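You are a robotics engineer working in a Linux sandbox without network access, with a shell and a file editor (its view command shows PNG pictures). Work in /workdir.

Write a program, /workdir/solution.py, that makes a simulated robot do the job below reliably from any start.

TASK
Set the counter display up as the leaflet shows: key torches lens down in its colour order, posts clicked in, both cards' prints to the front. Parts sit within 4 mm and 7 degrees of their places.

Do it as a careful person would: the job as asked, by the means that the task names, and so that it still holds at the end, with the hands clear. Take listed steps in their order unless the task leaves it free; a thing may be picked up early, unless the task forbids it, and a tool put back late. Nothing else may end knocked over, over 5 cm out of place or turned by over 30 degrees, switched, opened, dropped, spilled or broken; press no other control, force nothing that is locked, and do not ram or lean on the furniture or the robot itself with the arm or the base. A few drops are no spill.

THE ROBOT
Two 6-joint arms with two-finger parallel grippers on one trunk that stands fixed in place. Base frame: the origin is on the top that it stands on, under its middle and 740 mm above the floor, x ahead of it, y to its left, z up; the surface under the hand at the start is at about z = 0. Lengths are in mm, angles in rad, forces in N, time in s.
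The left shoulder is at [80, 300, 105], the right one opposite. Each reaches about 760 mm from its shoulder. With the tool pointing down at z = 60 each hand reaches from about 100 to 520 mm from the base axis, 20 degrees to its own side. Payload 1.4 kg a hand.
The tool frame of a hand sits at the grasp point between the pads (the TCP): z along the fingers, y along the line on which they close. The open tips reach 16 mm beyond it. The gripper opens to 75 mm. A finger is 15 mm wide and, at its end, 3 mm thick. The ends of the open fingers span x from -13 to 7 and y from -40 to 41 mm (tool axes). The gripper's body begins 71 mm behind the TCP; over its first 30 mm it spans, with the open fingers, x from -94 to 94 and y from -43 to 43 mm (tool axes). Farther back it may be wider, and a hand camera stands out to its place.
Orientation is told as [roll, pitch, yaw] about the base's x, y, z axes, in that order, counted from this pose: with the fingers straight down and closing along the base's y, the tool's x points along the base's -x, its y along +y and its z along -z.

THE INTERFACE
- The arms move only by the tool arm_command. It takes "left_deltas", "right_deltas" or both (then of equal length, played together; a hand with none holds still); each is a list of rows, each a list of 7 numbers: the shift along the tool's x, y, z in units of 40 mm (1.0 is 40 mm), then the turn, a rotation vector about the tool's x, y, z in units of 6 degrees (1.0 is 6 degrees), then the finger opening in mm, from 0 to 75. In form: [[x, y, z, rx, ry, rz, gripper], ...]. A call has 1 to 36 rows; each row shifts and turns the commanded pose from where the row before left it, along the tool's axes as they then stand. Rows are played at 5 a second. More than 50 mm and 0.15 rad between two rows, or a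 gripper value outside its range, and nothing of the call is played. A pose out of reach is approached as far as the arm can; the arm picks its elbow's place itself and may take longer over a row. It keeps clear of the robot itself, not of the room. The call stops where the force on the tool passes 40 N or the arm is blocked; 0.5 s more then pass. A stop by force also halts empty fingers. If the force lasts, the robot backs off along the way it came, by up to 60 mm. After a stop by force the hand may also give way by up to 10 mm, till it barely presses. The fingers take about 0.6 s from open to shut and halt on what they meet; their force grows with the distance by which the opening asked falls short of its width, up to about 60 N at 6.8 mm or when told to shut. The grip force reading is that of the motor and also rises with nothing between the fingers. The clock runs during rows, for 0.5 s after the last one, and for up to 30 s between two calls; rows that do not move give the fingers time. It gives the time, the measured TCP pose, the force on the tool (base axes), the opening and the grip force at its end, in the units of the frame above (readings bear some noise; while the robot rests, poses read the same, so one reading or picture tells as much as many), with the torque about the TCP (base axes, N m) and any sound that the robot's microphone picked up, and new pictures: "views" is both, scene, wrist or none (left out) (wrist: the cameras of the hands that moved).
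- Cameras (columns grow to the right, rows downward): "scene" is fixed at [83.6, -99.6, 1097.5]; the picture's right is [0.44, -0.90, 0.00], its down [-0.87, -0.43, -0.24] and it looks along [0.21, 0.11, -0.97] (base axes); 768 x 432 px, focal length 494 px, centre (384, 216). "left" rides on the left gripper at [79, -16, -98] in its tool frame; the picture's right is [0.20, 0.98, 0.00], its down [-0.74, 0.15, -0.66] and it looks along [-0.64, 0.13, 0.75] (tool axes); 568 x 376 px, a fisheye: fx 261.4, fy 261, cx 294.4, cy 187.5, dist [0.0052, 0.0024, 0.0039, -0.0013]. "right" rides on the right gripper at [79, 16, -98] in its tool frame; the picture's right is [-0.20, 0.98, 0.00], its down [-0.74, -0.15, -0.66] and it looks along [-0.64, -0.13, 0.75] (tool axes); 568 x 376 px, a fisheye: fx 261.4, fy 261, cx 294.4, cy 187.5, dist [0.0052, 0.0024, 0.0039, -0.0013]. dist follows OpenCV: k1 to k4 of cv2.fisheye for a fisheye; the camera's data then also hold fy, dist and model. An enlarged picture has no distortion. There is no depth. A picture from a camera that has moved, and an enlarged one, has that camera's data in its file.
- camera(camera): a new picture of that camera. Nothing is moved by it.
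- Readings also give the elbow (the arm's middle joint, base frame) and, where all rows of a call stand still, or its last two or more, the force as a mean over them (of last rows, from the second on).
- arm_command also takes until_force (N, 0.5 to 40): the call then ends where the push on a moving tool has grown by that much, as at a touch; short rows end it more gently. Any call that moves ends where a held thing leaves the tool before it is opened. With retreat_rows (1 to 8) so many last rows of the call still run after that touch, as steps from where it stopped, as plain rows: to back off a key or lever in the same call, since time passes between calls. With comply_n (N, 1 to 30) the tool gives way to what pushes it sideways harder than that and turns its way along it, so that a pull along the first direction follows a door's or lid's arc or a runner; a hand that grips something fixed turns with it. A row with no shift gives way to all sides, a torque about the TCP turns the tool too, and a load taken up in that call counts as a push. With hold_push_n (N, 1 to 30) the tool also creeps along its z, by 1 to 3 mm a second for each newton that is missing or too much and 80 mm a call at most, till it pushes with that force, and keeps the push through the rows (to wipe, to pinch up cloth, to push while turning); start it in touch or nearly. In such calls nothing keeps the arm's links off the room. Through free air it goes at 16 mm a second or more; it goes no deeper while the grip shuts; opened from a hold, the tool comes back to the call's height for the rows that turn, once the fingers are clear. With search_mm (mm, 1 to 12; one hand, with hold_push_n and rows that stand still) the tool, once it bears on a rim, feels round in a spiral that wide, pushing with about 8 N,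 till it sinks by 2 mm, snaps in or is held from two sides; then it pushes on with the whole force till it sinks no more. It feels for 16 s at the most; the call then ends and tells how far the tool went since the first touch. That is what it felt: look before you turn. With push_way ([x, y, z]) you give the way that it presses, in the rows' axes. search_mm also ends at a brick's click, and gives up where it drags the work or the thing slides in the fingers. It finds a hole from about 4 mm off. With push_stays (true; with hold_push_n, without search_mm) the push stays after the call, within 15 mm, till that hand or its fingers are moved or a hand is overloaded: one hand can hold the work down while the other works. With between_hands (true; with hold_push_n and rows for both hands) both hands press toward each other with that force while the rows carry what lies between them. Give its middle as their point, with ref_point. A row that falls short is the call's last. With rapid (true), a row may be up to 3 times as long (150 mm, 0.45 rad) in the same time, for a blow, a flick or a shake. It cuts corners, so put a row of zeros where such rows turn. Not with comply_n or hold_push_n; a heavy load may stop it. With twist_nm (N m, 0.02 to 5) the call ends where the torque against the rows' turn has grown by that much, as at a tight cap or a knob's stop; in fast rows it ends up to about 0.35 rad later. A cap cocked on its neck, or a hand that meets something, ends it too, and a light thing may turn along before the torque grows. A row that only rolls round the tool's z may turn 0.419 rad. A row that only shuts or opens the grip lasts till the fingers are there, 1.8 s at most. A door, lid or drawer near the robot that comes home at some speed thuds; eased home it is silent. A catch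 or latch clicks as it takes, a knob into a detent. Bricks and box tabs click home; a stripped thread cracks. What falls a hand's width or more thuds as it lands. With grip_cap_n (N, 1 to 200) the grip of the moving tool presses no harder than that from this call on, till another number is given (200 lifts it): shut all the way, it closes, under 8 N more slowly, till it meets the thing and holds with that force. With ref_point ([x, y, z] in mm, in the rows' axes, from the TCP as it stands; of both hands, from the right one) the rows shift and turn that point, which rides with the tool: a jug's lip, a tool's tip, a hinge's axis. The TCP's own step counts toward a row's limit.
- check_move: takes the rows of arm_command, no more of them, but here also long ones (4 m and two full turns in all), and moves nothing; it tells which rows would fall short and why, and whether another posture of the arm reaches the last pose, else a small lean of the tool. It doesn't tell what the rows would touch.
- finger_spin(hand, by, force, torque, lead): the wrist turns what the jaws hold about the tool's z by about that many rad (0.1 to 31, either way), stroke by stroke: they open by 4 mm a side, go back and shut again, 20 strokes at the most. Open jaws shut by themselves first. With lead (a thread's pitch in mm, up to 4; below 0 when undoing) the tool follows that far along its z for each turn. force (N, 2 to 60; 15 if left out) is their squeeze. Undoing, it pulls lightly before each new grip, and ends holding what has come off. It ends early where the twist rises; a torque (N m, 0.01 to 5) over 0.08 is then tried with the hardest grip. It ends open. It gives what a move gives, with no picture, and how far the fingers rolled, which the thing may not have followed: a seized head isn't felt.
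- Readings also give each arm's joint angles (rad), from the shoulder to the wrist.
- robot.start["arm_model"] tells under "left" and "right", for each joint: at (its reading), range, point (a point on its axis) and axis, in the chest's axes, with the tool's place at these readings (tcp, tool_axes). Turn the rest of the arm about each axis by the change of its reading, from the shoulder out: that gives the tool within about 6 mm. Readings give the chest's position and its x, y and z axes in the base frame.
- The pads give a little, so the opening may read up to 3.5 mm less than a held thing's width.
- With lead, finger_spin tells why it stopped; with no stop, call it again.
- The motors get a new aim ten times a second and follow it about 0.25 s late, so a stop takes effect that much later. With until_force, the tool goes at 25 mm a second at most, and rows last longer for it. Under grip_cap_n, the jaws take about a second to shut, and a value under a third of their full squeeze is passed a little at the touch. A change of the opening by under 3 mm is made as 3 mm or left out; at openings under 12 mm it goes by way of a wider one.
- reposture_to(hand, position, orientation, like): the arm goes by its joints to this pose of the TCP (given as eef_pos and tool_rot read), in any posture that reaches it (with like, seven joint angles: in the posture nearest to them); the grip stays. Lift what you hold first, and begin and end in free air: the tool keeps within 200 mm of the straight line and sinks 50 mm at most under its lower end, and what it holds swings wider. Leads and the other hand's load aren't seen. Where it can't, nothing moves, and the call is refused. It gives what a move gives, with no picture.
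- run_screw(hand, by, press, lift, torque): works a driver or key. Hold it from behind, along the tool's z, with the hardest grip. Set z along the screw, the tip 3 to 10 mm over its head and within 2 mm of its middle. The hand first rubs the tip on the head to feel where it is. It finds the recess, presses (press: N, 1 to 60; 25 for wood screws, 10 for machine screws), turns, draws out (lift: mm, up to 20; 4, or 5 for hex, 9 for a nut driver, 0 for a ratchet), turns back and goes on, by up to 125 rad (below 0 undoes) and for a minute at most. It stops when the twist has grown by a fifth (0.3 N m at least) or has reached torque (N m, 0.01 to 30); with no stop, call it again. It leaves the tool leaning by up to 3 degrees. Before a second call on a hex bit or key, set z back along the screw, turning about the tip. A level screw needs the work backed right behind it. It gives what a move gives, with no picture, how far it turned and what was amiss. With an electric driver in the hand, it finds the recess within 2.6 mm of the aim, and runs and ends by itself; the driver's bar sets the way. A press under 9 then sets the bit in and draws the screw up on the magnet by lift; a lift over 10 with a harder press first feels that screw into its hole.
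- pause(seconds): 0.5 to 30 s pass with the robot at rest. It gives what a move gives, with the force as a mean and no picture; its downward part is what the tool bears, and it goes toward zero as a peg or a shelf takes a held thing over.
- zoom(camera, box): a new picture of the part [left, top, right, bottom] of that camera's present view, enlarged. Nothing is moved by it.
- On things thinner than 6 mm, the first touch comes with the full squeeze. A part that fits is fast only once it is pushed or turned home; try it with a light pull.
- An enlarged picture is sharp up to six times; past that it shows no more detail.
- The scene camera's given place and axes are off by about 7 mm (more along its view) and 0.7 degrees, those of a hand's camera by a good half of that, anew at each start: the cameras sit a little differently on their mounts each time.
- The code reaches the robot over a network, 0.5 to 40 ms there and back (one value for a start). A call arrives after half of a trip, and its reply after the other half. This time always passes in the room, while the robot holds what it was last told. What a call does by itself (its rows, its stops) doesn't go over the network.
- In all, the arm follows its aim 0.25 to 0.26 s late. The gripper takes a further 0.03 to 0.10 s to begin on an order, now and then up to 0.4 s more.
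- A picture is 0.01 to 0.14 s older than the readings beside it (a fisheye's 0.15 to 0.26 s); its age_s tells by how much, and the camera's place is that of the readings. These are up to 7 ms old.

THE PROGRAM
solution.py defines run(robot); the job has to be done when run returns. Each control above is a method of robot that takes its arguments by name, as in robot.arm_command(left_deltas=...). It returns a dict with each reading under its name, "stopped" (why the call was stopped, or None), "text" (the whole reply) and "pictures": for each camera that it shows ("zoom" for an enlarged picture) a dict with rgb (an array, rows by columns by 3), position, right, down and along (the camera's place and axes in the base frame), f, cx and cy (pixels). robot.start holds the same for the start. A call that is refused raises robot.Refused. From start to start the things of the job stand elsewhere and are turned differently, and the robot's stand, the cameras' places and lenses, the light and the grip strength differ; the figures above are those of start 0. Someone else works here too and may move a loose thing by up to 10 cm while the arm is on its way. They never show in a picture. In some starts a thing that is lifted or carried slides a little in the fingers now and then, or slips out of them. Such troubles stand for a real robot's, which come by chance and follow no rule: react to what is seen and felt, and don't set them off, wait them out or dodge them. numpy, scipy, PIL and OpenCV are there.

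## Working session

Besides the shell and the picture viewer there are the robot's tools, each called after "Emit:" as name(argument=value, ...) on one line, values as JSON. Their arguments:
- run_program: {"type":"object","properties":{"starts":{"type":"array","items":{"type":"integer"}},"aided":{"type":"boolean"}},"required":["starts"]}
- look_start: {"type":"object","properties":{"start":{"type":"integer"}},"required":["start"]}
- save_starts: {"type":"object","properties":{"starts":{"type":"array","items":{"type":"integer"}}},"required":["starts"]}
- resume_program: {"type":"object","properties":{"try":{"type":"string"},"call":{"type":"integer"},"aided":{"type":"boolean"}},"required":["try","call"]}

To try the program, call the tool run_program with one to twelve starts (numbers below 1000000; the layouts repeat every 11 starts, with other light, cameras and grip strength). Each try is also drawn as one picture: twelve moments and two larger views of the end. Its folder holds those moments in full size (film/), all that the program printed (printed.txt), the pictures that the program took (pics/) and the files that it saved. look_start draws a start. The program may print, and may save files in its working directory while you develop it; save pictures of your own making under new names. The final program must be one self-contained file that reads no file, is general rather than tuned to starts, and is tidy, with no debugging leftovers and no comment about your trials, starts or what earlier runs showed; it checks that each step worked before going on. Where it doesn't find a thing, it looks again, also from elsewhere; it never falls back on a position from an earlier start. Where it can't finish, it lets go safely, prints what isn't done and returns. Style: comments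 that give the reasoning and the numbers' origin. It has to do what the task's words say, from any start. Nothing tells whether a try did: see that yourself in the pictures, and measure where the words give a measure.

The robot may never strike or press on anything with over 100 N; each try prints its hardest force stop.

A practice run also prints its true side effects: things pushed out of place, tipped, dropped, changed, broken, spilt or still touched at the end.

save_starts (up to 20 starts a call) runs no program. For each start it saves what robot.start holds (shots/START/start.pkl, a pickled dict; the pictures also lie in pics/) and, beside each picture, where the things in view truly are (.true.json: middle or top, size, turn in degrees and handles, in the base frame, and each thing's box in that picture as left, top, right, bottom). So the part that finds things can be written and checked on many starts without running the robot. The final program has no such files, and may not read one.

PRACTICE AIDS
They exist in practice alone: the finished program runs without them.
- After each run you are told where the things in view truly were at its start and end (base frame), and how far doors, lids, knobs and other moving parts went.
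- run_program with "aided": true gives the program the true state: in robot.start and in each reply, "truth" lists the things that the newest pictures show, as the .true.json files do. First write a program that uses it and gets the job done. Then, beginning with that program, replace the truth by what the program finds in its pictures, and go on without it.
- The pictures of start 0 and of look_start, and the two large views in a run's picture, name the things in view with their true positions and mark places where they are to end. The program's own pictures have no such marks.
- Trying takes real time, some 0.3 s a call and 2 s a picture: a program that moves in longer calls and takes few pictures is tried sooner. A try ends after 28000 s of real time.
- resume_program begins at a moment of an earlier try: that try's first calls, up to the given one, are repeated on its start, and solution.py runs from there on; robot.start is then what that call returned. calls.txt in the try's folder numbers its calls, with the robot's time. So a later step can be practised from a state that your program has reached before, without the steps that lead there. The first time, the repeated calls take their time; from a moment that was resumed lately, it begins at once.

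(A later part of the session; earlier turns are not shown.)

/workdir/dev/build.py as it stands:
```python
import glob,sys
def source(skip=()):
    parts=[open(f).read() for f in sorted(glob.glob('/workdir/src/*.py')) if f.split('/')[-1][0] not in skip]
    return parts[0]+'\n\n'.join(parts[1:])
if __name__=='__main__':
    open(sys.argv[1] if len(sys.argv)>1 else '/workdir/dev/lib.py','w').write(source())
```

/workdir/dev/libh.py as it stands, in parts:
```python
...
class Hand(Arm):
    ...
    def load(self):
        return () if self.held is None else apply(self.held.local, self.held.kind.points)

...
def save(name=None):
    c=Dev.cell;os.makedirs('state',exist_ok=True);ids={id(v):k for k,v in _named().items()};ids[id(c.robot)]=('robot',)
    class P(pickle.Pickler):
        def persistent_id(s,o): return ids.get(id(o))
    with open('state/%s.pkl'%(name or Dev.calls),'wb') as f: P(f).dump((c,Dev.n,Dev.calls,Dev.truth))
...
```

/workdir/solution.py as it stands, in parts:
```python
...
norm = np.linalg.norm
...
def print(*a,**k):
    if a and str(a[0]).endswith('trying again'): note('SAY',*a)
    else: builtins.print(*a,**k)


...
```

View /workdir/dev/v.png

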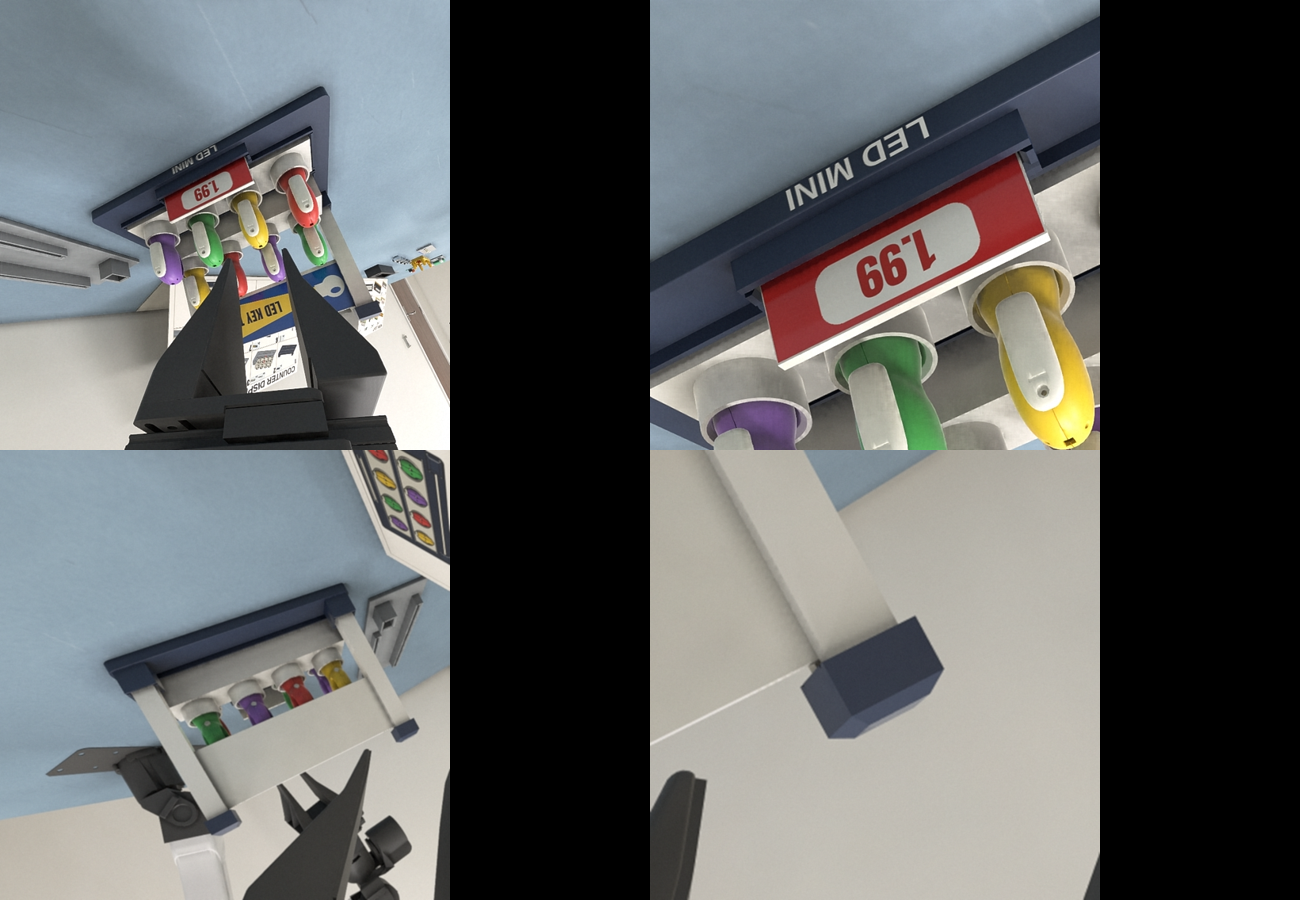

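```bash
cd /workdir && python3 dev/build.py solution.py && python3 -c "import runpy;runpy.run_path('solution.py')" && wc solution.py && cp solution.py keep/clean_w21a.py && grep -nE "open\(|pickle|truth|aided|Dev\b|note\(|\.save|imwrite|print\(" solution.py; echo ---; grep -nEi "#.*\b(start|starts|trial|trials|run|runs|tried|earlier|practice)\b|\"\"\".*\b(start|starts|trial|trials|runs|earlier|practice)\b" solution.py; sed -n 1,40p solution.py
```

```text
  2939  21356 166780 solution.py
2575:        print(f"{trouble}; trying again")
2936:        print(f"Stopped: {trouble}.")
2939:    print("Not in place: " + ", ".join(undone) if undone else "The display is set up.")
---
316:# From robot.start["arm_model"]: each joint's offset from the one before, its axis and its zero.
645:    # It is too wide for the hand; the two ribs between its pockets run over its centre of mass.
669:    """Its z runs from the lens to the tail, and its white crank lies toward -y."""
1023:        """The Kalman step from the start, under the covariance P: new errors, new covariance's loss, gain."""
1065:        # Only a few mixtures of the errors move the picture much; the grid runs along those.
1187:    # White may run into the leaflet or the wall, so a print is also sought by itself, and a low thing only over the table.
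1235:    # A long shape fits badly a few degrees off, so the best turns are tried more finely.
1506:        """Postures from here to the goal that keep the margin: the shortest way over a net of trial postures."""
1525:            # The trial postures lie round the straight way, in later rounds also round the ways between the raised ends.
1579:            # Half a row at each end of a leg eases the start and keeps the late arm from cutting the corner.
1590:        """From the start straight up over the posts' height; the wrist gets that high only when it leans."""
1641:        # The room's side wall can be as near as 180 mm to the right arm, but the hand starts clear of it.
2450:        # The chamfers catch 2 mm. A miss is first looked at from elsewhere, then tried beside the place shown.
2887:        """Fills the seats in their order, then looks them all over, since a finger may have brushed an earlier part.
"""Sets up the counter display of key torches with two soft, loosely calibrated arms.

The seats leave about 2 mm of play, while the arms and cameras are off by 5 to 15 mm. So the program keeps one
joint belief about the errors of the arms, the cameras and every part, and corrects it by fitting the parts' known
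shapes to the edges in enlarged pictures. What counts in the end is always a picture that shows a part and its seat
together.

The job: find all things, read the colour order off the leaflet, bring the base to where an arm reaches all its
seats, and fill the seats in the leaflet's order. For each part the next step (take, hand over, lay down, set in) is
planned anew from where the part is now believed to be, so the same code also mends a slip or a part that was moved.
Lengths are in mm, angles in rad, forces in N.
"""
import contextlib
import itertools
import time

import cv2
import numpy as np
from scipy import ndimage
from scipy.linalg import block_diag
from scipy.optimize import linprog
from scipy.sparse.csgraph import dijkstra
from scipy.spatial import ConvexHull
from scipy.spatial.transform import Rotation

# ----------------------------------------------------------------------------
# Poses (4 x 4 matrices; mm and rad) and solids
# ----------------------------------------------------------------------------
DEG = np.pi / 180
X, Y, Z = np.eye(3)
inv = np.linalg.inv
norm = np.linalg.norm


class Trouble(Exception):
    """A step did not work out; the message tells what was seen or felt."""


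class NoWay(Trouble):
    """No free and reachable motion was found; nothing has moved."""
```

Emit:
run_program(starts=[230,231,232,233,234,235,236,237,238,239,240,241])

```text
start 230: the program ran to its end; ended at 1103 s after 866 calls; force stops 0; side effects: none; picture: runs/057_start230/film.png
truly, at the start (base frame, mm): display base middle [340.0, -273.0, 15.0], turned 27.0 degrees; low step middle [80.0, -477.0, 12.0], turned 159.0 degrees; key torch middle [389.0, -13.0, 11.0], turned 79.0 degrees; key torch middle [265.0, -100.0, 11.0], turned 69.0 degrees; key torch middle [413.0, 156.0, 11.0], turned 100.0 degrees; key torch middle [287.0, 39.0, 11.0], turned 77.0 degrees; tall step middle [355.0, -537.0, 24.0], turned -116.0 degrees; key torch middle [269.0, -25.0, 11.0], turned 73.0 degrees; key torch middle [447.0, 64.0, 11.0], turned 77.0 degrees; key torch middle [280.0, 107.0, 11.0], turned 77.0 degrees; key torch middle [401.0, -106.0, 11.0], turned 89.0 degrees; post cap middle [151.0, 85.0, 8.0], turned 50.0 degrees; post cap middle [153.0, -76.0, 8.0], turned 133.0 degrees; header card middle [610.0, -525.0, 36.0], turned -109.0 degrees; price card middle [561.0, -508.0, 23.0], turned -109.0 degrees; display post middle [593.0, -414.0, 84.0], turned -109.0 degrees
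truly, at the end (base frame, mm): display base middle [396.0, -306.0, 15.0], turned -23.0 degrees; low step middle [385.0, -332.0, 22.0], turned -23.0 degrees; key torch middle [426.0, -297.0, 74.0], turned -23.0 degrees; key torch middle [363.0, -323.0, 50.0], turned -24.0 degrees; key torch middle [408.0, -342.0, 50.0], turned -24.0 degrees; key torch middle [382.0, -278.0, 74.0], turned -24.0 degrees; tall step middle [404.0, -287.0, 34.0], turned 157.0 degrees; key torch middle [338.0, -260.0, 74.0], turned -24.0 degrees; key torch middle [452.0, -360.0, 50.0], turned -23.0 degrees; key torch middle [319.0, -305.0, 50.0], turned -24.0 degrees; key torch middle [471.0, -315.0, 74.0], turned -24.0 degrees; post cap middle [510.0, -290.0, 165.0], turned -23.0 degrees; post cap middle [327.0, -213.0, 165.0], turned -23.0 degrees; header card middle [419.0, -252.0, 125.0], turned -23.0 degrees; price card middle [371.0, -363.0, 27.0], turned -23.0 degrees; display post middle [326.0, -212.0, 88.0], turned -23.0 degrees
The display is set up.

start 231: the program ran to its end; ended at 1103 s after 856 calls; force stops 0; side effects: none; picture: runs/057_start231/film.png
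truly, at the start (base frame, mm): display base middle [355.0, -84.0, 15.0], turned 93.0 degrees; low step middle [602.0, -240.0, 12.0], turned 94.0 degrees; key torch middle [373.0, 182.0, 11.0], turned 66.0 degrees; key torch middle [186.0, 28.0, 11.0], turned 61.0 degrees; key torch middle [480.0, 201.0, 11.0], turned 98.0 degrees; key torch middle [259.0, 244.0, 11.0], turned 87.0 degrees; tall step middle [206.0, -347.0, 24.0], turned -81.0 degrees; key torch middle [262.0, 103.0, 11.0], turned 89.0 degrees; key torch middle [394.0, 289.0, 11.0], turned 69.0 degrees; key torch middle [233.0, 332.0, 11.0], turned 88.0 degrees; key torch middle [408.0, 95.0, 11.0], turned 95.0 degrees; post cap middle [479.0, -34.0, 8.0], turned -23.0 degrees; post cap middle [181.0, 134.0, 8.0], turned -72.0 degrees; header card middle [466.0, -356.0, 36.0], turned -82.0 degrees; price card middle [415.0, -363.0, 23.0], turned -82.0 degrees; display post middle [401.0, -264.0, 84.0], turned -82.0 degrees
truly, at the end (base frame, mm): display base middle [303.0, -105.0, 15.0], turned 8.0 degrees; low step middle [308.0, -134.0, 22.0], turned -172.0 degrees; key torch middle [325.0, -82.0, 74.0], turned 8.0 degrees; key torch middle [284.0, -138.0, 50.0], turned 7.0 degrees; key torch middle [332.0, -131.0, 50.0], turned 6.0 degrees; key torch middle [277.0, -89.0, 74.0], turned 7.0 degrees; tall step middle [301.0, -85.0, 34.0], turned 8.0 degrees; key torch middle [230.0, -96.0, 74.0], turned 8.0 degrees; key torch middle [380.0, -124.0, 50.0], turned 7.0 degrees; key torch middle [237.0, -146.0, 50.0], turned 8.0 degrees; key torch middle [372.0, -75.0, 74.0], turned 7.0 degrees; post cap middle [393.0, -33.0, 165.0], turned 8.0 degrees; post cap middle [196.0, -61.0, 165.0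], turned 9.0 degrees; header card middle [295.0, -47.0, 125.0], turned 8.0 degrees; price card middle [313.0, -168.0, 27.0], turned 8.0 degrees; display post middle [196.0, -61.0, 88.0], turned 8.0 degrees
the yellow torch has slipped in the left hand; trying again
The display is set up.

start 232: the program ran to its end; ended at 1225 s after 922 calls; force stops 0; side effects: none; picture: runs/057_start232/film.png
truly, at the start (base frame, mm): display base middle [362.0, -108.0, 15.0], turned 4.0 degrees; low step middle [107.0, -107.0, 12.0], turned -86.0 degrees; key torch middle [478.0, 150.0, 11.0], turned 90.0 degrees; key torch middle [186.0, 78.0, 11.0], turned 93.0 degrees; key torch middle [406.0, 331.0, 11.0], turned 71.0 degrees; key torch middle [195.0, 231.0, 11.0], turned 60.0 degrees; tall step middle [220.0, -460.0, 24.0], turned -103.0 degrees; key torch middle [290.0, 183.0, 11.0], turned 69.0 degrees; key torch middle [414.0, 254.0, 11.0], turned 75.0 degrees; key torch middle [299.0, 342.0, 11.0], turned 35.0 degrees; key torch middle [485.0, 37.0, 11.0], turned 107.0 degrees; post cap middle [480.0, 284.0, 8.0], turned 47.0 degrees; post cap middle [311.0, 57.0, 8.0], turned -121.0 degrees; header card middle [586.0, -257.0, 36.0], turned -92.0 degrees; price card middle [534.0, -256.0, 23.0], turned -92.0 degrees; display post middle [537.0, -156.0, 84.0], turned -92.0 degrees
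truly, at the end (base frame, mm): display base middle [335.0, -162.0, 15.0], turned 0.0 degrees; low step middle [334.0, -191.0, 22.0], turned 0.0 degrees; key torch middle [359.0, -141.0, 74.0], turned -1.0 degrees; key torch middle [359.0, -191.0, 50.0], turned -1.0 degrees; key torch middle [311.0, -140.0, 74.0], turned -1.0 degrees; tall step middle [335.0, -141.0, 34.0], turned 0.0 degrees; key torch middle [263.0, -140.0, 74.0], turned -1.0 degrees; key torch middle [406.0, -192.0, 50.0], turned -1.0 degrees; key torch middle [262.0, -192.0, 50.0], turned -1.0 degrees; key torch middle [406.0, -141.0, 74.0], turned -1.0 degrees; post cap middle [435.0, -104.0, 165.0], turned -180.0 degrees; post cap middle [235.0, -102.0, 165.0], turned 180.0 degrees; header card middle [334.0, -103.0, 125.0], turned 0.0 degrees; price card middle [335.0, -226.0, 27.0], turned 0.0 degrees; display post middle [235.0, -103.0, 88.0], turned -1.0 degrees; display post middle [435.0, -103.0, 88.0], turned 0.0 degrees
the red torch has slipped in the left hand; trying again
The display is set up.

start 233: the program ran to its end; ended at 1239 s after 883 calls; force stops 0; side effects: none; picture: runs/057_start233/film.png
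truly, at the start (base frame, mm): display base middle [269.0, -273.0, 15.0], turned -12.0 degrees; low step middle [99.0, -493.0, 12.0], turned -46.0 degrees; key torch middle [418.0, -14.0, 11.0], turned 77.0 degrees; key torch middle [280.0, -130.0, 11.0], turned 101.0 degrees; key torch middle [384.0, 110.0, 11.0], turned 71.0 degrees; key torch middle [254.0, 39.0, 11.0], turned 77.0 degrees; tall step middle [432.0, -525.0, 24.0], turned -66.0 degrees; key torch middle [157.0, -66.0, 11.0], turned 98.0 degrees; key torch middle [407.0, 47.0, 11.0], turned 81.0 degrees; key torch middle [206.0, 118.0, 11.0], turned 95.0 degrees; key torch middle [385.0, -117.0, 11.0], turned 108.0 degrees; post cap middle [301.0, 196.0, 8.0], turned 16.0 degrees; post cap middle [452.0, 111.0, 8.0], turned 66.0 degrees; header card middle [581.0, -475.0, 36.0], turned -93.0 degrees; price card middle [529.0, -472.0, 23.0], turned -93.0 degrees; display post middle [534.0, -372.0, 84.0], turned -93.0 degrees
truly, at the end (base frame, mm): display base middle [310.0, -278.0, 15.0], turned -1.0 degrees; low step middle [310.0, -307.0, 22.0], turned 179.0 degrees; key torch middle [335.0, -258.0, 74.0], turned -2.0 degrees; key torch middle [286.0, -307.0, 50.0], turned -2.0 degrees; key torch middle [334.0, -307.0, 50.0], turned -2.0 degrees; key torch middle [287.0, -257.0, 74.0], turned -2.0 degrees; tall step middle [311.0, -257.0, 34.0], turned -1.0 degrees; key torch middle [382.0, -309.0, 50.0], turned -3.0 degrees; key torch middle [238.0, -306.0, 50.0], turned -2.0 degrees; key torch middle [383.0, -259.0, 74.0], turned -2.0 degrees; post cap middle [412.0, -222.0, 165.0], turned -1.0 degrees; post cap middle [212.0, -217.0, 165.0], turned -1.0 degrees; header card middle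 [312.0, -219.0, 125.0], turned -1.0 degrees; price card middle [309.0, -341.0, 27.0], turned -1.0 degrees; display post middle [211.0, -217.0, 88.0], turned -1.0 degrees; display post middle [411.0, -222.0, 88.0], turned -2.0 degrees
The display is set up.

start 234: the program ran to its end; ended at 1225 s after 910 calls; force stops 0; side effects: none; picture: runs/057_start234/film.png
truly, at the start (base frame, mm): display base middle [278.0, -273.0, 15.0], turned -54.0 degrees; low step middle [569.0, -508.0, 12.0], turned 91.0 degrees; key torch middle [384.0, -24.0, 11.0], turned 74.0 degrees; key torch middle [284.0, -87.0, 11.0], turned 84.0 degrees; key torch middle [469.0, 136.0, 11.0], turned 32.0 degrees; key torch middle [164.0, 26.0, 11.0], turned 69.0 degrees; tall step middle [171.0, -471.0, 24.0], turned -178.0 degrees; key torch middle [283.0, 18.0, 11.0], turned 61.0 degrees; key torch middle [469.0, -29.0, 11.0], turned 89.0 degrees; key torch middle [335.0, 132.0, 11.0], turned 47.0 degrees; key torch middle [406.0, -95.0, 11.0], turned 84.0 degrees; post cap middle [100.0, -105.0, 8.0], turned 120.0 degrees; post cap middle [483.0, -137.0, 8.0], turned -82.0 degrees; header card middle [463.0, -568.0, 36.0], turned -94.0 degrees; price card middle [411.0, -564.0, 23.0], turned -94.0 degrees; display post middle [418.0, -465.0, 84.0], turned -94.0 degrees
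truly, at the end (base frame, mm): display base middle [332.0, -277.0, 15.0], turned -14.0 degrees; low step middle [325.0, -305.0, 22.0], turned 166.0 degrees; key torch middle [360.0, -262.0, 74.0], turned -14.0 degrees; key torch middle [301.0, -299.0, 50.0], turned -15.0 degrees; key torch middle [348.0, -310.0, 50.0], turned -15.0 degrees; key torch middle [394.0, -322.0, 50.0], turned -13.0 degrees; tall step middle [337.0, -257.0, 34.0], turned 166.0 degrees; key torch middle [266.0, -240.0, 74.0], turned -14.0 degrees; key torch middle [313.0, -251.0, 74.0], turned -15.0 degrees; key torch middle [254.0, -287.0, 50.0], turned -15.0 degrees; key torch middle [406.0, -274.0, 74.0], turned -14.0 degrees; post cap middle [249.0, -195.0, 165.0], turned 166.0 degrees; post cap middle [443.0, -243.0, 165.0], turned 166.0 degrees; header card middle [346.0, -220.0, 125.0], turned -14.0 degrees; price card middle [317.0, -338.0, 27.0], turned -14.0 degrees; display post middle [249.0, -195.0, 88.0], turned -13.0 degrees
the purple torch has slipped in the left hand; trying again
the post can't be made out in the hand; trying again
the post can't be made out in the hand; trying again
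the post can't be made out in the hand; trying again
the right arm cannot reach a pose; trying again
the rack is not where it was; trying again
The display is set up.

start 235: the program ran to its end; ended at 1377 s after 996 calls; force stops 0; side effects: none; picture: runs/057_start235/film.png
truly, at the start (base frame, mm): display base middle [182.0, 107.0, 15.0], turned 83.0 degrees; low step middle [261.0, -107.0, 12.0], turned -20.0 degrees; key torch middle [406.0, 386.0, 11.0], turned 75.0 degrees; key torch middle [382.0, 200.0, 11.0], turned 82.0 degrees; key torch middle [401.0, 516.0, 11.0], turned 63.0 degrees; key torch middle [194.0, 345.0, 11.0], turned 71.0 degrees; tall step middle [398.0, 60.0, 24.0], turned -158.0 degrees; key torch middle [287.0, 396.0, 11.0], turned 92.0 degrees; key torch middle [385.0, 448.0, 11.0], turned 81.0 degrees; key torch middle [206.0, 487.0, 11.0], turned 75.0 degrees; key torch middle [403.0, 316.0, 11.0], turned 59.0 degrees; post cap middle [572.0, 38.0, 8.0], turned 120.0 degrees; post cap middle [233.0, 570.0, 8.0], turned 64.0 degrees; header card middle [489.0, -168.0, 36.0], turned -90.0 degrees; price card middle [437.0, -169.0, 23.0], turned -90.0 degrees; display post middle [437.0, -69.0, 84.0], turned -90.0 degrees
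truly, at the end (base frame, mm): display base middle [265.0, -142.0, 15.0], turned 2.0 degrees; low step middle [267.0, -171.0, 22.0], turned 2.0 degrees; key torch middle [288.0, -121.0, 74.0], turned 1.0 degrees; key torch middle [336.0, -118.0, 74.0], turned 1.0 degrees; key torch middle [291.0, -170.0, 50.0], turned 1.0 degrees; key torch middle [240.0, -122.0, 74.0], turned 1.0 degrees; tall step middle [264.0, -121.0, 34.0], turned -178.0 degrees; key torch middle [192.0, -124.0, 74.0], turned 2.0 degrees; key torch middle [338.0, -169.0, 50.0], turned 1.0 degrees; key torch middle [195.0, -175.0, 50.0], turned 1.0 degrees; key torch middle [244.0, -173.0, 50.0], turned 1.0 degrees; post cap middle [163.0, -88.0, 165.0], turned 2.0 degrees; post cap middle [363.0, -79.0, 165.0], turned 2.0 degrees; header card middle [263.0, -83.0, 125.0], turned 2.0 degrees; display post middle [163.0, -88.0, 88.0], turned 2.0 degrees; display post middle [363.0, -80.0, 88.0], turned 2.0 degrees
the red torch has slipped in the left hand; trying again
the yellow torch has slipped in the left hand; trying again
The display is set up.

start 236: the program ran to its end; ended at 1180 s after 914 calls; force stops 0; side effects: none; picture: runs/057_start236/film.png
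truly, at the start (base frame, mm): display base middle [261.0, -278.0, 15.0], turned -126.0 degrees; low step middle [145.0, -503.0, 12.0], turned -33.0 degrees; key torch middle [413.0, -17.0, 11.0], turned 75.0 degrees; key torch middle [303.0, -100.0, 11.0], turned 79.0 degrees; key torch middle [411.0, 154.0, 11.0], turned 48.0 degrees; key torch middle [285.0, 48.0, 11.0], turned 81.0 degrees; tall step middle [347.0, -541.0, 24.0], turned -97.0 degrees; key torch middle [291.0, -27.0, 11.0], turned 76.0 degrees; key torch middle [372.0, 81.0, 11.0], turned 79.0 degrees; key torch middle [187.0, 67.0, 11.0], turned 61.0 degrees; key torch middle [399.0, -101.0, 11.0], turned 74.0 degrees; post cap middle [440.0, -253.0, 8.0], turned -86.0 degrees; post cap middle [122.0, -89.0, 8.0], turned 95.0 degrees; header card middle [534.0, -541.0, 36.0], turned -61.0 degrees; price card middle [488.0, -566.0, 23.0], turned -61.0 degrees; display post middle [440.0, -478.0, 84.0], turned -61.0 degrees
truly, at the end (base frame, mm): display base middle [343.0, -205.0, 15.0], turned -6.0 degrees; low step middle [341.0, -234.0, 22.0], turned 174.0 degrees; key torch middle [368.0, -188.0, 74.0], turned -7.0 degrees; key torch middle [316.0, -232.0, 50.0], turned -7.0 degrees; key torch middle [365.0, -236.0, 50.0], turned -7.0 degrees; key torch middle [320.0, -183.0, 74.0], turned -7.0 degrees; tall step middle [344.0, -184.0, 34.0], turned -6.0 degrees; key torch middle [273.0, -178.0, 74.0], turned -6.0 degrees; key torch middle [412.0, -242.0, 50.0], turned -7.0 degrees; key torch middle [268.0, -228.0, 50.0], turned -7.0 degrees; key torch middle [416.0, -192.0, 74.0], turned -7.0 degrees; post cap middle [449.0, -156.0, 165.0], turned -6.0 degrees; post cap middle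 [249.0, -136.0, 165.0], turned 174.0 degrees; header card middle [349.0, -146.0, 125.0], turned -6.0 degrees; price card middle [337.0, -268.0, 27.0], turned -6.0 degrees; display post middle [249.0, -136.0, 88.0], turned -7.0 degrees
The display is set up.

start 237: the program ran to its end; ended at 1197 s after 849 calls; force stops 0; side effects: none; picture: runs/057_start237/film.png
truly, at the start (base frame, mm): display base middle [358.0, -270.0, 15.0], turned 164.0 degrees; low step middle [138.0, -498.0, 12.0], turned 130.0 degrees; key torch middle [369.0, -13.0, 11.0], turned 83.0 degrees; key torch middle [281.0, -110.0, 11.0], turned 71.0 degrees; key torch middle [408.0, 148.0, 11.0], turned 96.0 degrees; key torch middle [225.0, 41.0, 11.0], turned 81.0 degrees; tall step middle [349.0, -521.0, 24.0], turned 68.0 degrees; key torch middle [264.0, -33.0, 11.0], turned 84.0 degrees; key torch middle [468.0, 13.0, 11.0], turned 98.0 degrees; key torch middle [337.0, 68.0, 11.0], turned 74.0 degrees; key torch middle [385.0, -118.0, 11.0], turned 102.0 degrees; post cap middle [129.0, -225.0, 8.0], turned 156.0 degrees; post cap middle [383.0, 246.0, 8.0], turned 77.0 degrees; header card middle [539.0, -538.0, 36.0], turned -103.0 degrees; price card middle [489.0, -526.0, 23.0], turned -103.0 degrees; display post middle [512.0, -429.0, 84.0], turned -103.0 degrees
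truly, at the end (base frame, mm): display base middle [349.0, -282.0, 15.0], turned -168.0 degrees; low step middle [343.0, -253.0, 22.0], turned -167.0 degrees; key torch middle [330.0, -308.0, 74.0], turned -168.0 degrees; key torch middle [283.0, -318.0, 74.0], turned -168.0 degrees; key torch middle [319.0, -259.0, 50.0], turned -168.0 degrees; key torch middle [272.0, -269.0, 50.0], turned -168.0 degrees; tall step middle [353.0, -302.0, 34.0], turned -168.0 degrees; key torch middle [423.0, -287.0, 74.0], turned -168.0 degrees; key torch middle [376.0, -297.0, 74.0], turned -168.0 degrees; key torch middle [413.0, -238.0, 50.0], turned -168.0 degrees; key torch middle [366.0, -248.0, 50.0], turned -168.0 degrees; post cap middle [459.0, -318.0, 165.0], turned -168.0 degrees; post cap middle [263.0, -361.0, 165.0], turned 12.0 degrees; header card middle [361.0, -339.0, 125.0], turned -168.0 degrees; price card middle [335.0, -221.0, 27.0], turned -168.0 degrees; display post middle [459.0, -318.0, 88.0], turned -168.0 degrees
The display is set up.

start 238: the program ran to its end; ended at 1144 s after 840 calls; force stops 0; side effects: none; picture: runs/057_start238/film.png
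truly, at the start (base frame, mm): display base middle [270.0, -238.0, 15.0], turned -92.0 degrees; low step middle [29.0, -484.0, 12.0], turned -54.0 degrees; key torch middle [421.0, -8.0, 11.0], turned 89.0 degrees; key torch middle [123.0, -103.0, 11.0], turned 96.0 degrees; key torch middle [422.0, 186.0, 11.0], turned 89.0 degrees; key torch middle [127.0, 22.0, 11.0], turned 112.0 degrees; tall step middle [275.0, -489.0, 24.0], turned -68.0 degrees; key torch middle [240.0, 1.0, 11.0], turned 89.0 degrees; key torch middle [328.0, 139.0, 11.0], turned 46.0 degrees; key torch middle [165.0, 196.0, 11.0], turned 96.0 degrees; key torch middle [327.0, -55.0, 11.0], turned 54.0 degrees; post cap middle [437.0, 74.0, 8.0], turned 68.0 degrees; post cap middle [451.0, -163.0, 8.0], turned 35.0 degrees; header card middle [480.0, -438.0, 36.0], turned -116.0 degrees; price card middle [434.0, -415.0, 23.0], turned -116.0 degrees; display post middle [478.0, -326.0, 84.0], turned -116.0 degrees
truly, at the end (base frame, mm): display base middle [301.0, -249.0, 15.0], turned -23.0 degrees; low step middle [290.0, -275.0, 22.0], turned -23.0 degrees; key torch middle [330.0, -239.0, 74.0], turned -24.0 degrees; key torch middle [268.0, -266.0, 50.0], turned -24.0 degrees; key torch middle [312.0, -285.0, 50.0], turned -24.0 degrees; tall step middle [308.0, -230.0, 34.0], turned -23.0 degrees; key torch middle [242.0, -203.0, 74.0], turned -24.0 degrees; key torch middle [357.0, -303.0, 50.0], turned -23.0 degrees; key torch middle [224.0, -247.0, 50.0], turned -24.0 degrees; key torch middle [375.0, -258.0, 74.0], turned -24.0 degrees; post cap middle [416.0, -233.0, 165.0], turned -22.0 degrees; post cap middle [231.0, -156.0, 165.0], turned 157.0 degrees; header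 card middle [324.0, -194.0, 125.0], turned -22.0 degrees; price card middle [276.0, -306.0, 27.0], turned -23.0 degrees; display post middle [231.0, -156.0, 88.0], turned -23.0 degrees; display post middle [416.0, -233.0, 88.0], turned -23.0 degrees
The display is set up.

start 239: the program ran to its end; ended at 1253 s after 861 calls; force stops 0; side effects: none; picture: runs/057_start239/film.png
truly, at the start (base frame, mm): display base middle [288.0, -79.0, 15.0], turned 169.0 degrees; low step middle [171.0, -371.0, 12.0], turned -87.0 degrees; key torch middle [361.0, 180.0, 11.0], turned 81.0 degrees; key torch middle [122.0, 70.0, 11.0], turned 46.0 degrees; key torch middle [324.0, 327.0, 11.0], turned 65.0 degrees; key torch middle [163.0, 242.0, 11.0], turned 75.0 degrees; tall step middle [244.0, -401.0, 24.0], turned 88.0 degrees; key torch middle [229.0, 96.0, 11.0], turned 97.0 degrees; key torch middle [443.0, 155.0, 11.0], turned 82.0 degrees; key torch middle [226.0, 346.0, 11.0], turned 59.0 degrees; key torch middle [318.0, 58.0, 11.0], turned 95.0 degrees; post cap middle [384.0, 255.0, 8.0], turned 169.0 degrees; post cap middle [426.0, 62.0, 8.0], turned 149.0 degrees; header card middle [421.0, -399.0, 36.0], turned -114.0 degrees; price card middle [373.0, -378.0, 23.0], turned -114.0 degrees; display post middle [414.0, -286.0, 84.0], turned -114.0 degrees
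truly, at the end (base frame, mm): display base middle [345.0, -137.0, 15.0], turned -134.0 degrees; low step middle [324.0, -117.0, 22.0], turned 46.0 degrees; key torch middle [343.0, -169.0, 74.0], turned -135.0 degrees; key torch middle [341.0, -100.0, 50.0], turned -133.0 degrees; key torch middle [308.0, -134.0, 50.0], turned -135.0 degrees; key torch middle [274.0, -169.0, 50.0], turned -136.0 degrees; tall step middle [360.0, -152.0, 34.0], turned -134.0 degrees; key torch middle [410.0, -100.0, 74.0], turned -134.0 degrees; key torch middle [376.0, -134.0, 74.0], turned -135.0 degrees; key torch middle [374.0, -65.0, 50.0], turned -135.0 degrees; key torch middle [310.0, -203.0, 74.0], turned -135.0 degrees; post cap middle [318.0, -251.0, 165.0], turned 46.0 degrees; post cap middle [457.0, -106.0, 165.0], turned -134.0 degrees; header card middle [387.0, -178.0, 125.0], turned -134.0 degrees; price card middle [299.0, -94.0, 27.0], turned -134.0 degrees; display post middle [457.0, -106.0, 88.0], turned -134.0 degrees
The display is set up.

start 240: the program ran to its end; ended at 1229 s after 902 calls; force stops 0; side effects: none; picture: runs/057_start240/film.png
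truly, at the start (base frame, mm): display base middle [385.0, 217.0, 15.0], turned -85.0 degrees; low step middle [140.0, 146.0, 12.0], turned -152.0 degrees; key torch middle [240.0, 392.0, 11.0], turned 104.0 degrees; key torch middle [409.0, 624.0, 11.0], turned 107.0 degrees; key torch middle [277.0, 543.0, 11.0], turned 80.0 degrees; tall step middle [239.0, -143.0, 24.0], turned -40.0 degrees; key torch middle [238.0, 472.0, 11.0], turned 96.0 degrees; key torch middle [380.0, 548.0, 11.0], turned 79.0 degrees; key torch middle [309.0, 652.0, 11.0], turned 91.0 degrees; key torch middle [363.0, 409.0, 11.0], turned 86.0 degrees; post cap middle [209.0, 313.0, 8.0], turned 92.0 degrees; post cap middle [220.0, 607.0, 8.0], turned 128.0 degrees; header card middle [521.0, -47.0, 36.0], turned -70.0 degrees; price card middle [472.0, -65.0, 23.0], turned -70.0 degrees; display post middle [437.0, 29.0, 84.0], turned -70.0 degrees; display post middle [506.0, -158.0, 84.0], turned -70.0 degrees
truly, at the end (base frame, mm): display base middle [236.0, -55.0, 15.0], turned -98.0 degrees; low step middle [208.0, -51.0, 22.0], turned -98.0 degrees; key torch middle [254.0, -81.0, 74.0], turned -99.0 degrees; key torch middle [247.0, -129.0, 74.0], turned -99.0 degrees; key torch middle [205.0, -75.0, 50.0], turned -99.0 degrees; key torch middle [260.0, -33.0, 74.0], turned -99.0 degrees; tall step middle [257.0, -58.0, 34.0], turned 82.0 degrees; key torch middle [267.0, 13.0, 74.0], turned -99.0 degrees; key torch middle [197.0, -123.0, 50.0], turned -98.0 degrees; key torch middle [217.0, 20.0, 50.0], turned -99.0 degrees; key torch middle [211.0, -27.0, 50.0], turned -98.0 degrees; post cap middle [309.0, 35.0, 165.0], turned -98.0 degrees; post cap middle [280.0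, -163.0, 165.0], turned 81.0 degrees; header card middle [294.0, -64.0, 125.0], turned -98.0 degrees; price card middle [174.0, -46.0, 27.0], turned -98.0 degrees; display post middle [309.0, 35.0, 88.0], turned -99.0 degrees
the low step is not where it was; trying again
the header card does not go into its seat; trying again
The display is set up.

start 241: the program ran to its end; ended at 1118 s after 828 calls; force stops 0; side effects: none; picture: runs/057_start241/film.png
truly, at the start (base frame, mm): display base middle [340.0, -273.0, 15.0], turned 27.0 degrees; low step middle [80.0, -477.0, 12.0], turned 159.0 degrees; key torch middle [389.0, -13.0, 11.0], turned 79.0 degrees; key torch middle [265.0, -100.0, 11.0], turned 69.0 degrees; key torch middle [413.0, 156.0, 11.0], turned 100.0 degrees; key torch middle [287.0, 39.0, 11.0], turned 77.0 degrees; tall step middle [355.0, -537.0, 24.0], turned -116.0 degrees; key torch middle [269.0, -25.0, 11.0], turned 73.0 degrees; key torch middle [447.0, 64.0, 11.0], turned 77.0 degrees; key torch middle [280.0, 107.0, 11.0], turned 77.0 degrees; key torch middle [401.0, -106.0, 11.0], turned 89.0 degrees; post cap middle [151.0, 85.0, 8.0], turned 50.0 degrees; post cap middle [153.0, -76.0, 8.0], turned 133.0 degrees; header card middle [610.0, -525.0, 36.0], turned -109.0 degrees; price card middle [561.0, -508.0, 23.0], turned -109.0 degrees; display post middle [593.0, -414.0, 84.0], turned -109.0 degrees
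truly, at the end (base frame, mm): display base middle [380.0, -297.0, 15.0], turned -18.0 degrees; low step middle [371.0, -325.0, 22.0], turned -18.0 degrees; key torch middle [409.0, -285.0, 74.0], turned -19.0 degrees; key torch middle [349.0, -318.0, 50.0], turned -19.0 degrees; key torch middle [394.0, -332.0, 50.0], turned -19.0 degrees; key torch middle [364.0, -270.0, 74.0], turned -18.0 degrees; tall step middle [387.0, -278.0, 34.0], turned 162.0 degrees; key torch middle [318.0, -256.0, 74.0], turned -19.0 degrees; key torch middle [440.0, -348.0, 50.0], turned -19.0 degrees; key torch middle [302.0, -302.0, 50.0], turned -19.0 degrees; key torch middle [455.0, -300.0, 74.0], turned -18.0 degrees; post cap middle [493.0, -272.0, 165.0], turned -18.0 degrees; post cap middle [303.0, -211.0, 165.0], turned -18.0 degrees; header card middle [399.0, -241.0, 125.0], turned -18.0 degrees; price card middle [361.0, -357.0, 27.0], turned -18.0 degrees; display post middle [303.0, -210.0, 88.0], turned -18.0 degrees
The display is set up.
```

```bash
cd /workdir && cmp solution.py keep/clean_w21a.py && cmp solution.py runs/057_start230/solution.py && echo same && cat > tmp/meas57.py <<'E'
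import numpy as np
D={
230:"396 -306 15 -23;385 -332 22 -23;426 -297 74 -23;363 -323 50 -24;408 -342 50 -24;382 -278 74 -24;404 -287 34 157;338 -260 74 -24;452 -360 50 -23;319 -305 50 -24;471 -315 74 -24;510 -290 165 -23;327 -213 165 -23;419 -252 125 -23;371 -363 27 -23;326 -212 88 -23",
231:"303 -105 15 8;308 -134 22 -172;325 -82 74 8;284 -138 50 7;332 -131 50 6;277 -89 74 7;301 -85 34 8;230 -96 74 8;380 -124 50 7;237 -146 50 8;372 -75 74 7;393 -33 165 8;196 -61 165 9;295 -47 125 8;313 -168 27 8;196 -61 88 8",
232:"335 -162 15 0;334 -191 22 0;359 -141 74 -1;359 -191 50 -1;311 -140 74 -1;335 -141 34 0;263 -140 74 -1;406 -192 50 -1;262 -192 50 -1;406 -141 74 -1;435 -104 165 -180;235 -102 165 180;334 -103 125 0;335 -226 27 0;235 -103 88 -1;435 -103 88 0",
233:"310 -278 15 -1;310 -307 22 179;335 -258 74 -2;286 -307 50 -2;334 -307 50 -2;287 -257 74 -2;311 -257 34 -1;382 -309 50 -3;238 -306 50 -2;383 -259 74 -2;412 -222 165 -1;212 -217 165 -1;312 -219 125 -1;309 -341 27 -1;211 -217 88 -1;411 -222 88 -2",
234:"332 -277 15 -14;325 -305 22 166;360 -262 74 -14;301 -299 50 -15;348 -310 50 -15;394 -322 50 -13;337 -257 34 166;266 -240 74 -14;313 -251 74 -15;254 -287 50 -15;406 -274 74 -14;249 -195 165 166;443 -243 165 166;346 -220 125 -14;317 -338 27 -14;249 -195 88 -13",
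235:"265 -142 15 2;267 -171 22 2;288 -121 74 1;336 -118 74 1;291 -170 50 1;240 -122 74 1;264 -121 34 -178;192 -124 74 2;338 -169 50 1;195 -175 50 1;244 -173 50 1;163 -88 165 2;363 -79 165 2;263 -83 125 2;163 -88 88 2;363 -80 88 2",
236:"343 -205 15 -6;341 -234 22 174;368 -188 74 -7;316 -232 50 -7;365 -236 50 -7;320 -183 74 -7;344 -184 34 -6;273 -178 74 -6;412 -242 50 -7;268 -228 50 -7;416 -192 74 -7;449 -156 165 -6;249 -136 165 174;349 -146 125 -6;337 -268 27 -6;249 -136 88 -7",
237:"349 -282 15 -168;343 -253 22 -167;330 -308 74 -168;283 -318 74 -168;319 -259 50 -168;272 -269 50 -168;353 -302 34 -168;423 -287 74 -168;376 -297 74 -168;413 -238 50 -168;366 -248 50 -168;459 -318 165 -168;263 -361 165 12;361 -339 125 -168;335 -221 27 -168;459 -318 88 -168",
238:"301 -249 15 -23;290 -275 22 -23;330 -239 74 -24;268 -266 50 -24;312 -285 50 -24;308 -230 34 -23;242 -203 74 -24;357 -303 50 -23;224 -247 50 -24;375 -258 74 -24;416 -233 165 -22;231 -156 165 157;324 -194 125 -22;276 -306 27 -23;231 -156 88 -23;416 -233 88 -23",
239:"345 -137 15 -134;324 -117 22 46;343 -169 74 -135;341 -100 50 -133;308 -134 50 -135;274 -169 50 -136;360 -152 34 -134;410 -100 74 -134;376 -134 74 -135;374 -65 50 -135;310 -203 74 -135;318 -251 165 46;457 -106 165 -134;387 -178 125 -134;299 -94 27 -134;457 -106 88 -134",
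240:"236 -55 15 -98;208 -51 22 -98;254 -81 74 -99;247 -129 74 -99;205 -75 50 -99;260 -33 74 -99;257 -58 34 82;267 13 74 -99;197 -123 50 -98;217 20 50 -99;211 -27 50 -98;309 35 165 -98;280 -163 165 81;294 -64 125 -98;174 -46 27 -98;309 35 88 -99",
241:"380 -297 15 -18;371 -325 22 -18;409 -285 74 -19;349 -318 50 -19;394 -332 50 -19;364 -270 74 -18;387 -278 34 162;318 -256 74 -19;440 -348 50 -19;302 -302 50 -19;455 -300 74 -18;493 -272 165 -18;303 -211 165 -18;399 -241 125 -18;361 -357 27 -18;303 -210 88 -18"}
P={22:[(0,-29.1)],34:[(0,20.9)],74:[(x,20.9) for x in(-72,-24,24,72)],50:[(x,-29.1) for x in(-72,-24,24,72)],88:[(-100,59.05),(100,59.05)],165:[(-100,59.05),(100,59.05)],125:[(0,59.05)],27:[(0,-63.2)]}
for s,t in D.items():
    r=np.array([[float(v) for v in p.split()] for p in t.split(';')]);b=r[0];a=np.radians(b[3]);R=np.array([[np.cos(a),np.sin(a)],[-np.sin(a),np.cos(a)]])
    d=[min(np.linalg.norm(R@(p[:2]-b[:2])-q) for q in P[p[2]]) for p in r[1:]]
    g=[abs((p[3]-b[3]+h)%(2*h)-h) for p in r[1:] for h in [90 if p[2] in(22,34,165) else 180]]
    print(s,len(d),'listed; worst %.1f mm, %.0f deg'%(max(d),max(g)))
E
python3 tmp/meas57.py; for s in $(seq 230 241); do echo -n "$s: "; grep -ciE "click|snap" runs/057_start$s/calls.txt; done; tail -32 runs/057_start235/calls.txt | cut -c1-150
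```

```text
same
230 15 listed; worst 1.4 mm, 1 deg
231 15 listed; worst 2.5 mm, 2 deg
232 15 listed; worst 1.3 mm, 1 deg
233 15 listed; worst 1.6 mm, 2 deg
234 15 listed; worst 1.4 mm, 1 deg
235 15 listed; worst 2.2 mm, 1 deg
236 15 listed; worst 1.8 mm, 1 deg
237 15 listed; worst 1.2 mm, 1 deg
238 15 listed; worst 1.6 mm, 1 deg
239 15 listed; worst 1.1 mm, 2 deg
240 15 listed; worst 1.2 mm, 1 deg
241 15 listed; worst 1.2 mm, 1 deg
230: 0
231: 0
232: 0
233: 0
234: 0
235: 0
236: 0
237: 0
238: 0
239: 0
240: 0
241: 0
965 1338.1 s arm_command
966 1339.2 s arm_command
967 1344.8 s arm_command
968 1345.5 s arm_command
969 1346.2 s arm_command
970 1347.4 s arm_command
971 1348.1 s arm_command
972 1350.1 s arm_command
973 1352.0 s arm_command
974 1352.4 s zoom
975 1357.3 s arm_command
976 1357.7 s zoom
977 1358.4 s zoom
978 1358.6 s zoom
979 1359.3 s zoom
980 1359.5 s zoom
981 1359.6 s zoom
982 1359.8 s zoom
983 1359.9 s zoom
984 1360.0 s zoom
985 1360.2 s zoom
986 1360.3 s zoom
987 1360.4 s zoom
988 1360.5 s zoom
989 1360.7 s zoom
990 1360.8 s zoom
991 1360.9 s zoom
992 1365.5 s arm_command
993 1365.9 s zoom
994 1369.5 s zoom
995 1373.8 s arm_command
996 1376.9 s arm_command
```

```bash
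cd /workdir && cat > tmp/ends.py <<'E'
import sys,glob,json,numpy as np
from PIL import Image,ImageDraw
run,starts=sys.argv[1],sys.argv[2:]
W=Image.new('RGB',(4*400,((len(starts)+1)//2)*400))
for n,s in enumerate(starts):
    d=f'/workdir/runs/{run}_start{s}'
    calls=[l.split()[-1] for l in open(d+'/calls.txt') if l.strip() and l[0].isdigit()]
    zs=[k for k,c in enumerate(calls) if c=='zoom']
    fs=sorted(glob.glob(d+'/pics/*_zoom.png'),key=lambda f:int(f.split('/')[-1].split('_')[0]))
    pairs=list(zip(zs[::-1],fs[::-1]))
    # the final look-over: first picture after each move, back to the long row of pictures
    firsts=[];
    for k,f in pairs[:40]:
        if calls[k-1]!='zoom':
            length=next((j for j in range(30) if k+j>=len(calls) or calls[k+j]!='zoom'))
            firsts.append((length,f))
    firsts=firsts[:5]
    big=max(range(len(firsts)),key=lambda i:firsts[i][0])
    pick=[firsts[big][1],firsts[0 if big else 1][1]]
    for m,f in enumerate(pick):
        j=json.load(open(f[:-3]+'json'));im=Image.open(f).convert('RGB')
        ang=np.degrees(np.arctan2(j['right'][2],-j['down'][2]))
        im=im.rotate(ang,Image.BICUBIC);im.thumbnail((400,400));ImageDraw.Draw(im).text((4,4),s+' '+f.split('/')[-1],fill='magenta')
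        W.paste(im,((2*(n%2)+m)*400,(n//2)*400))
W.save('/workdir/dev/v%s.png'%starts[0])
E
python3 tmp/ends.py 057 230 231 232 233 234 235; python3 tmp/ends.py 057 236 237 238 239 240 241
```

```text
(no output)
```

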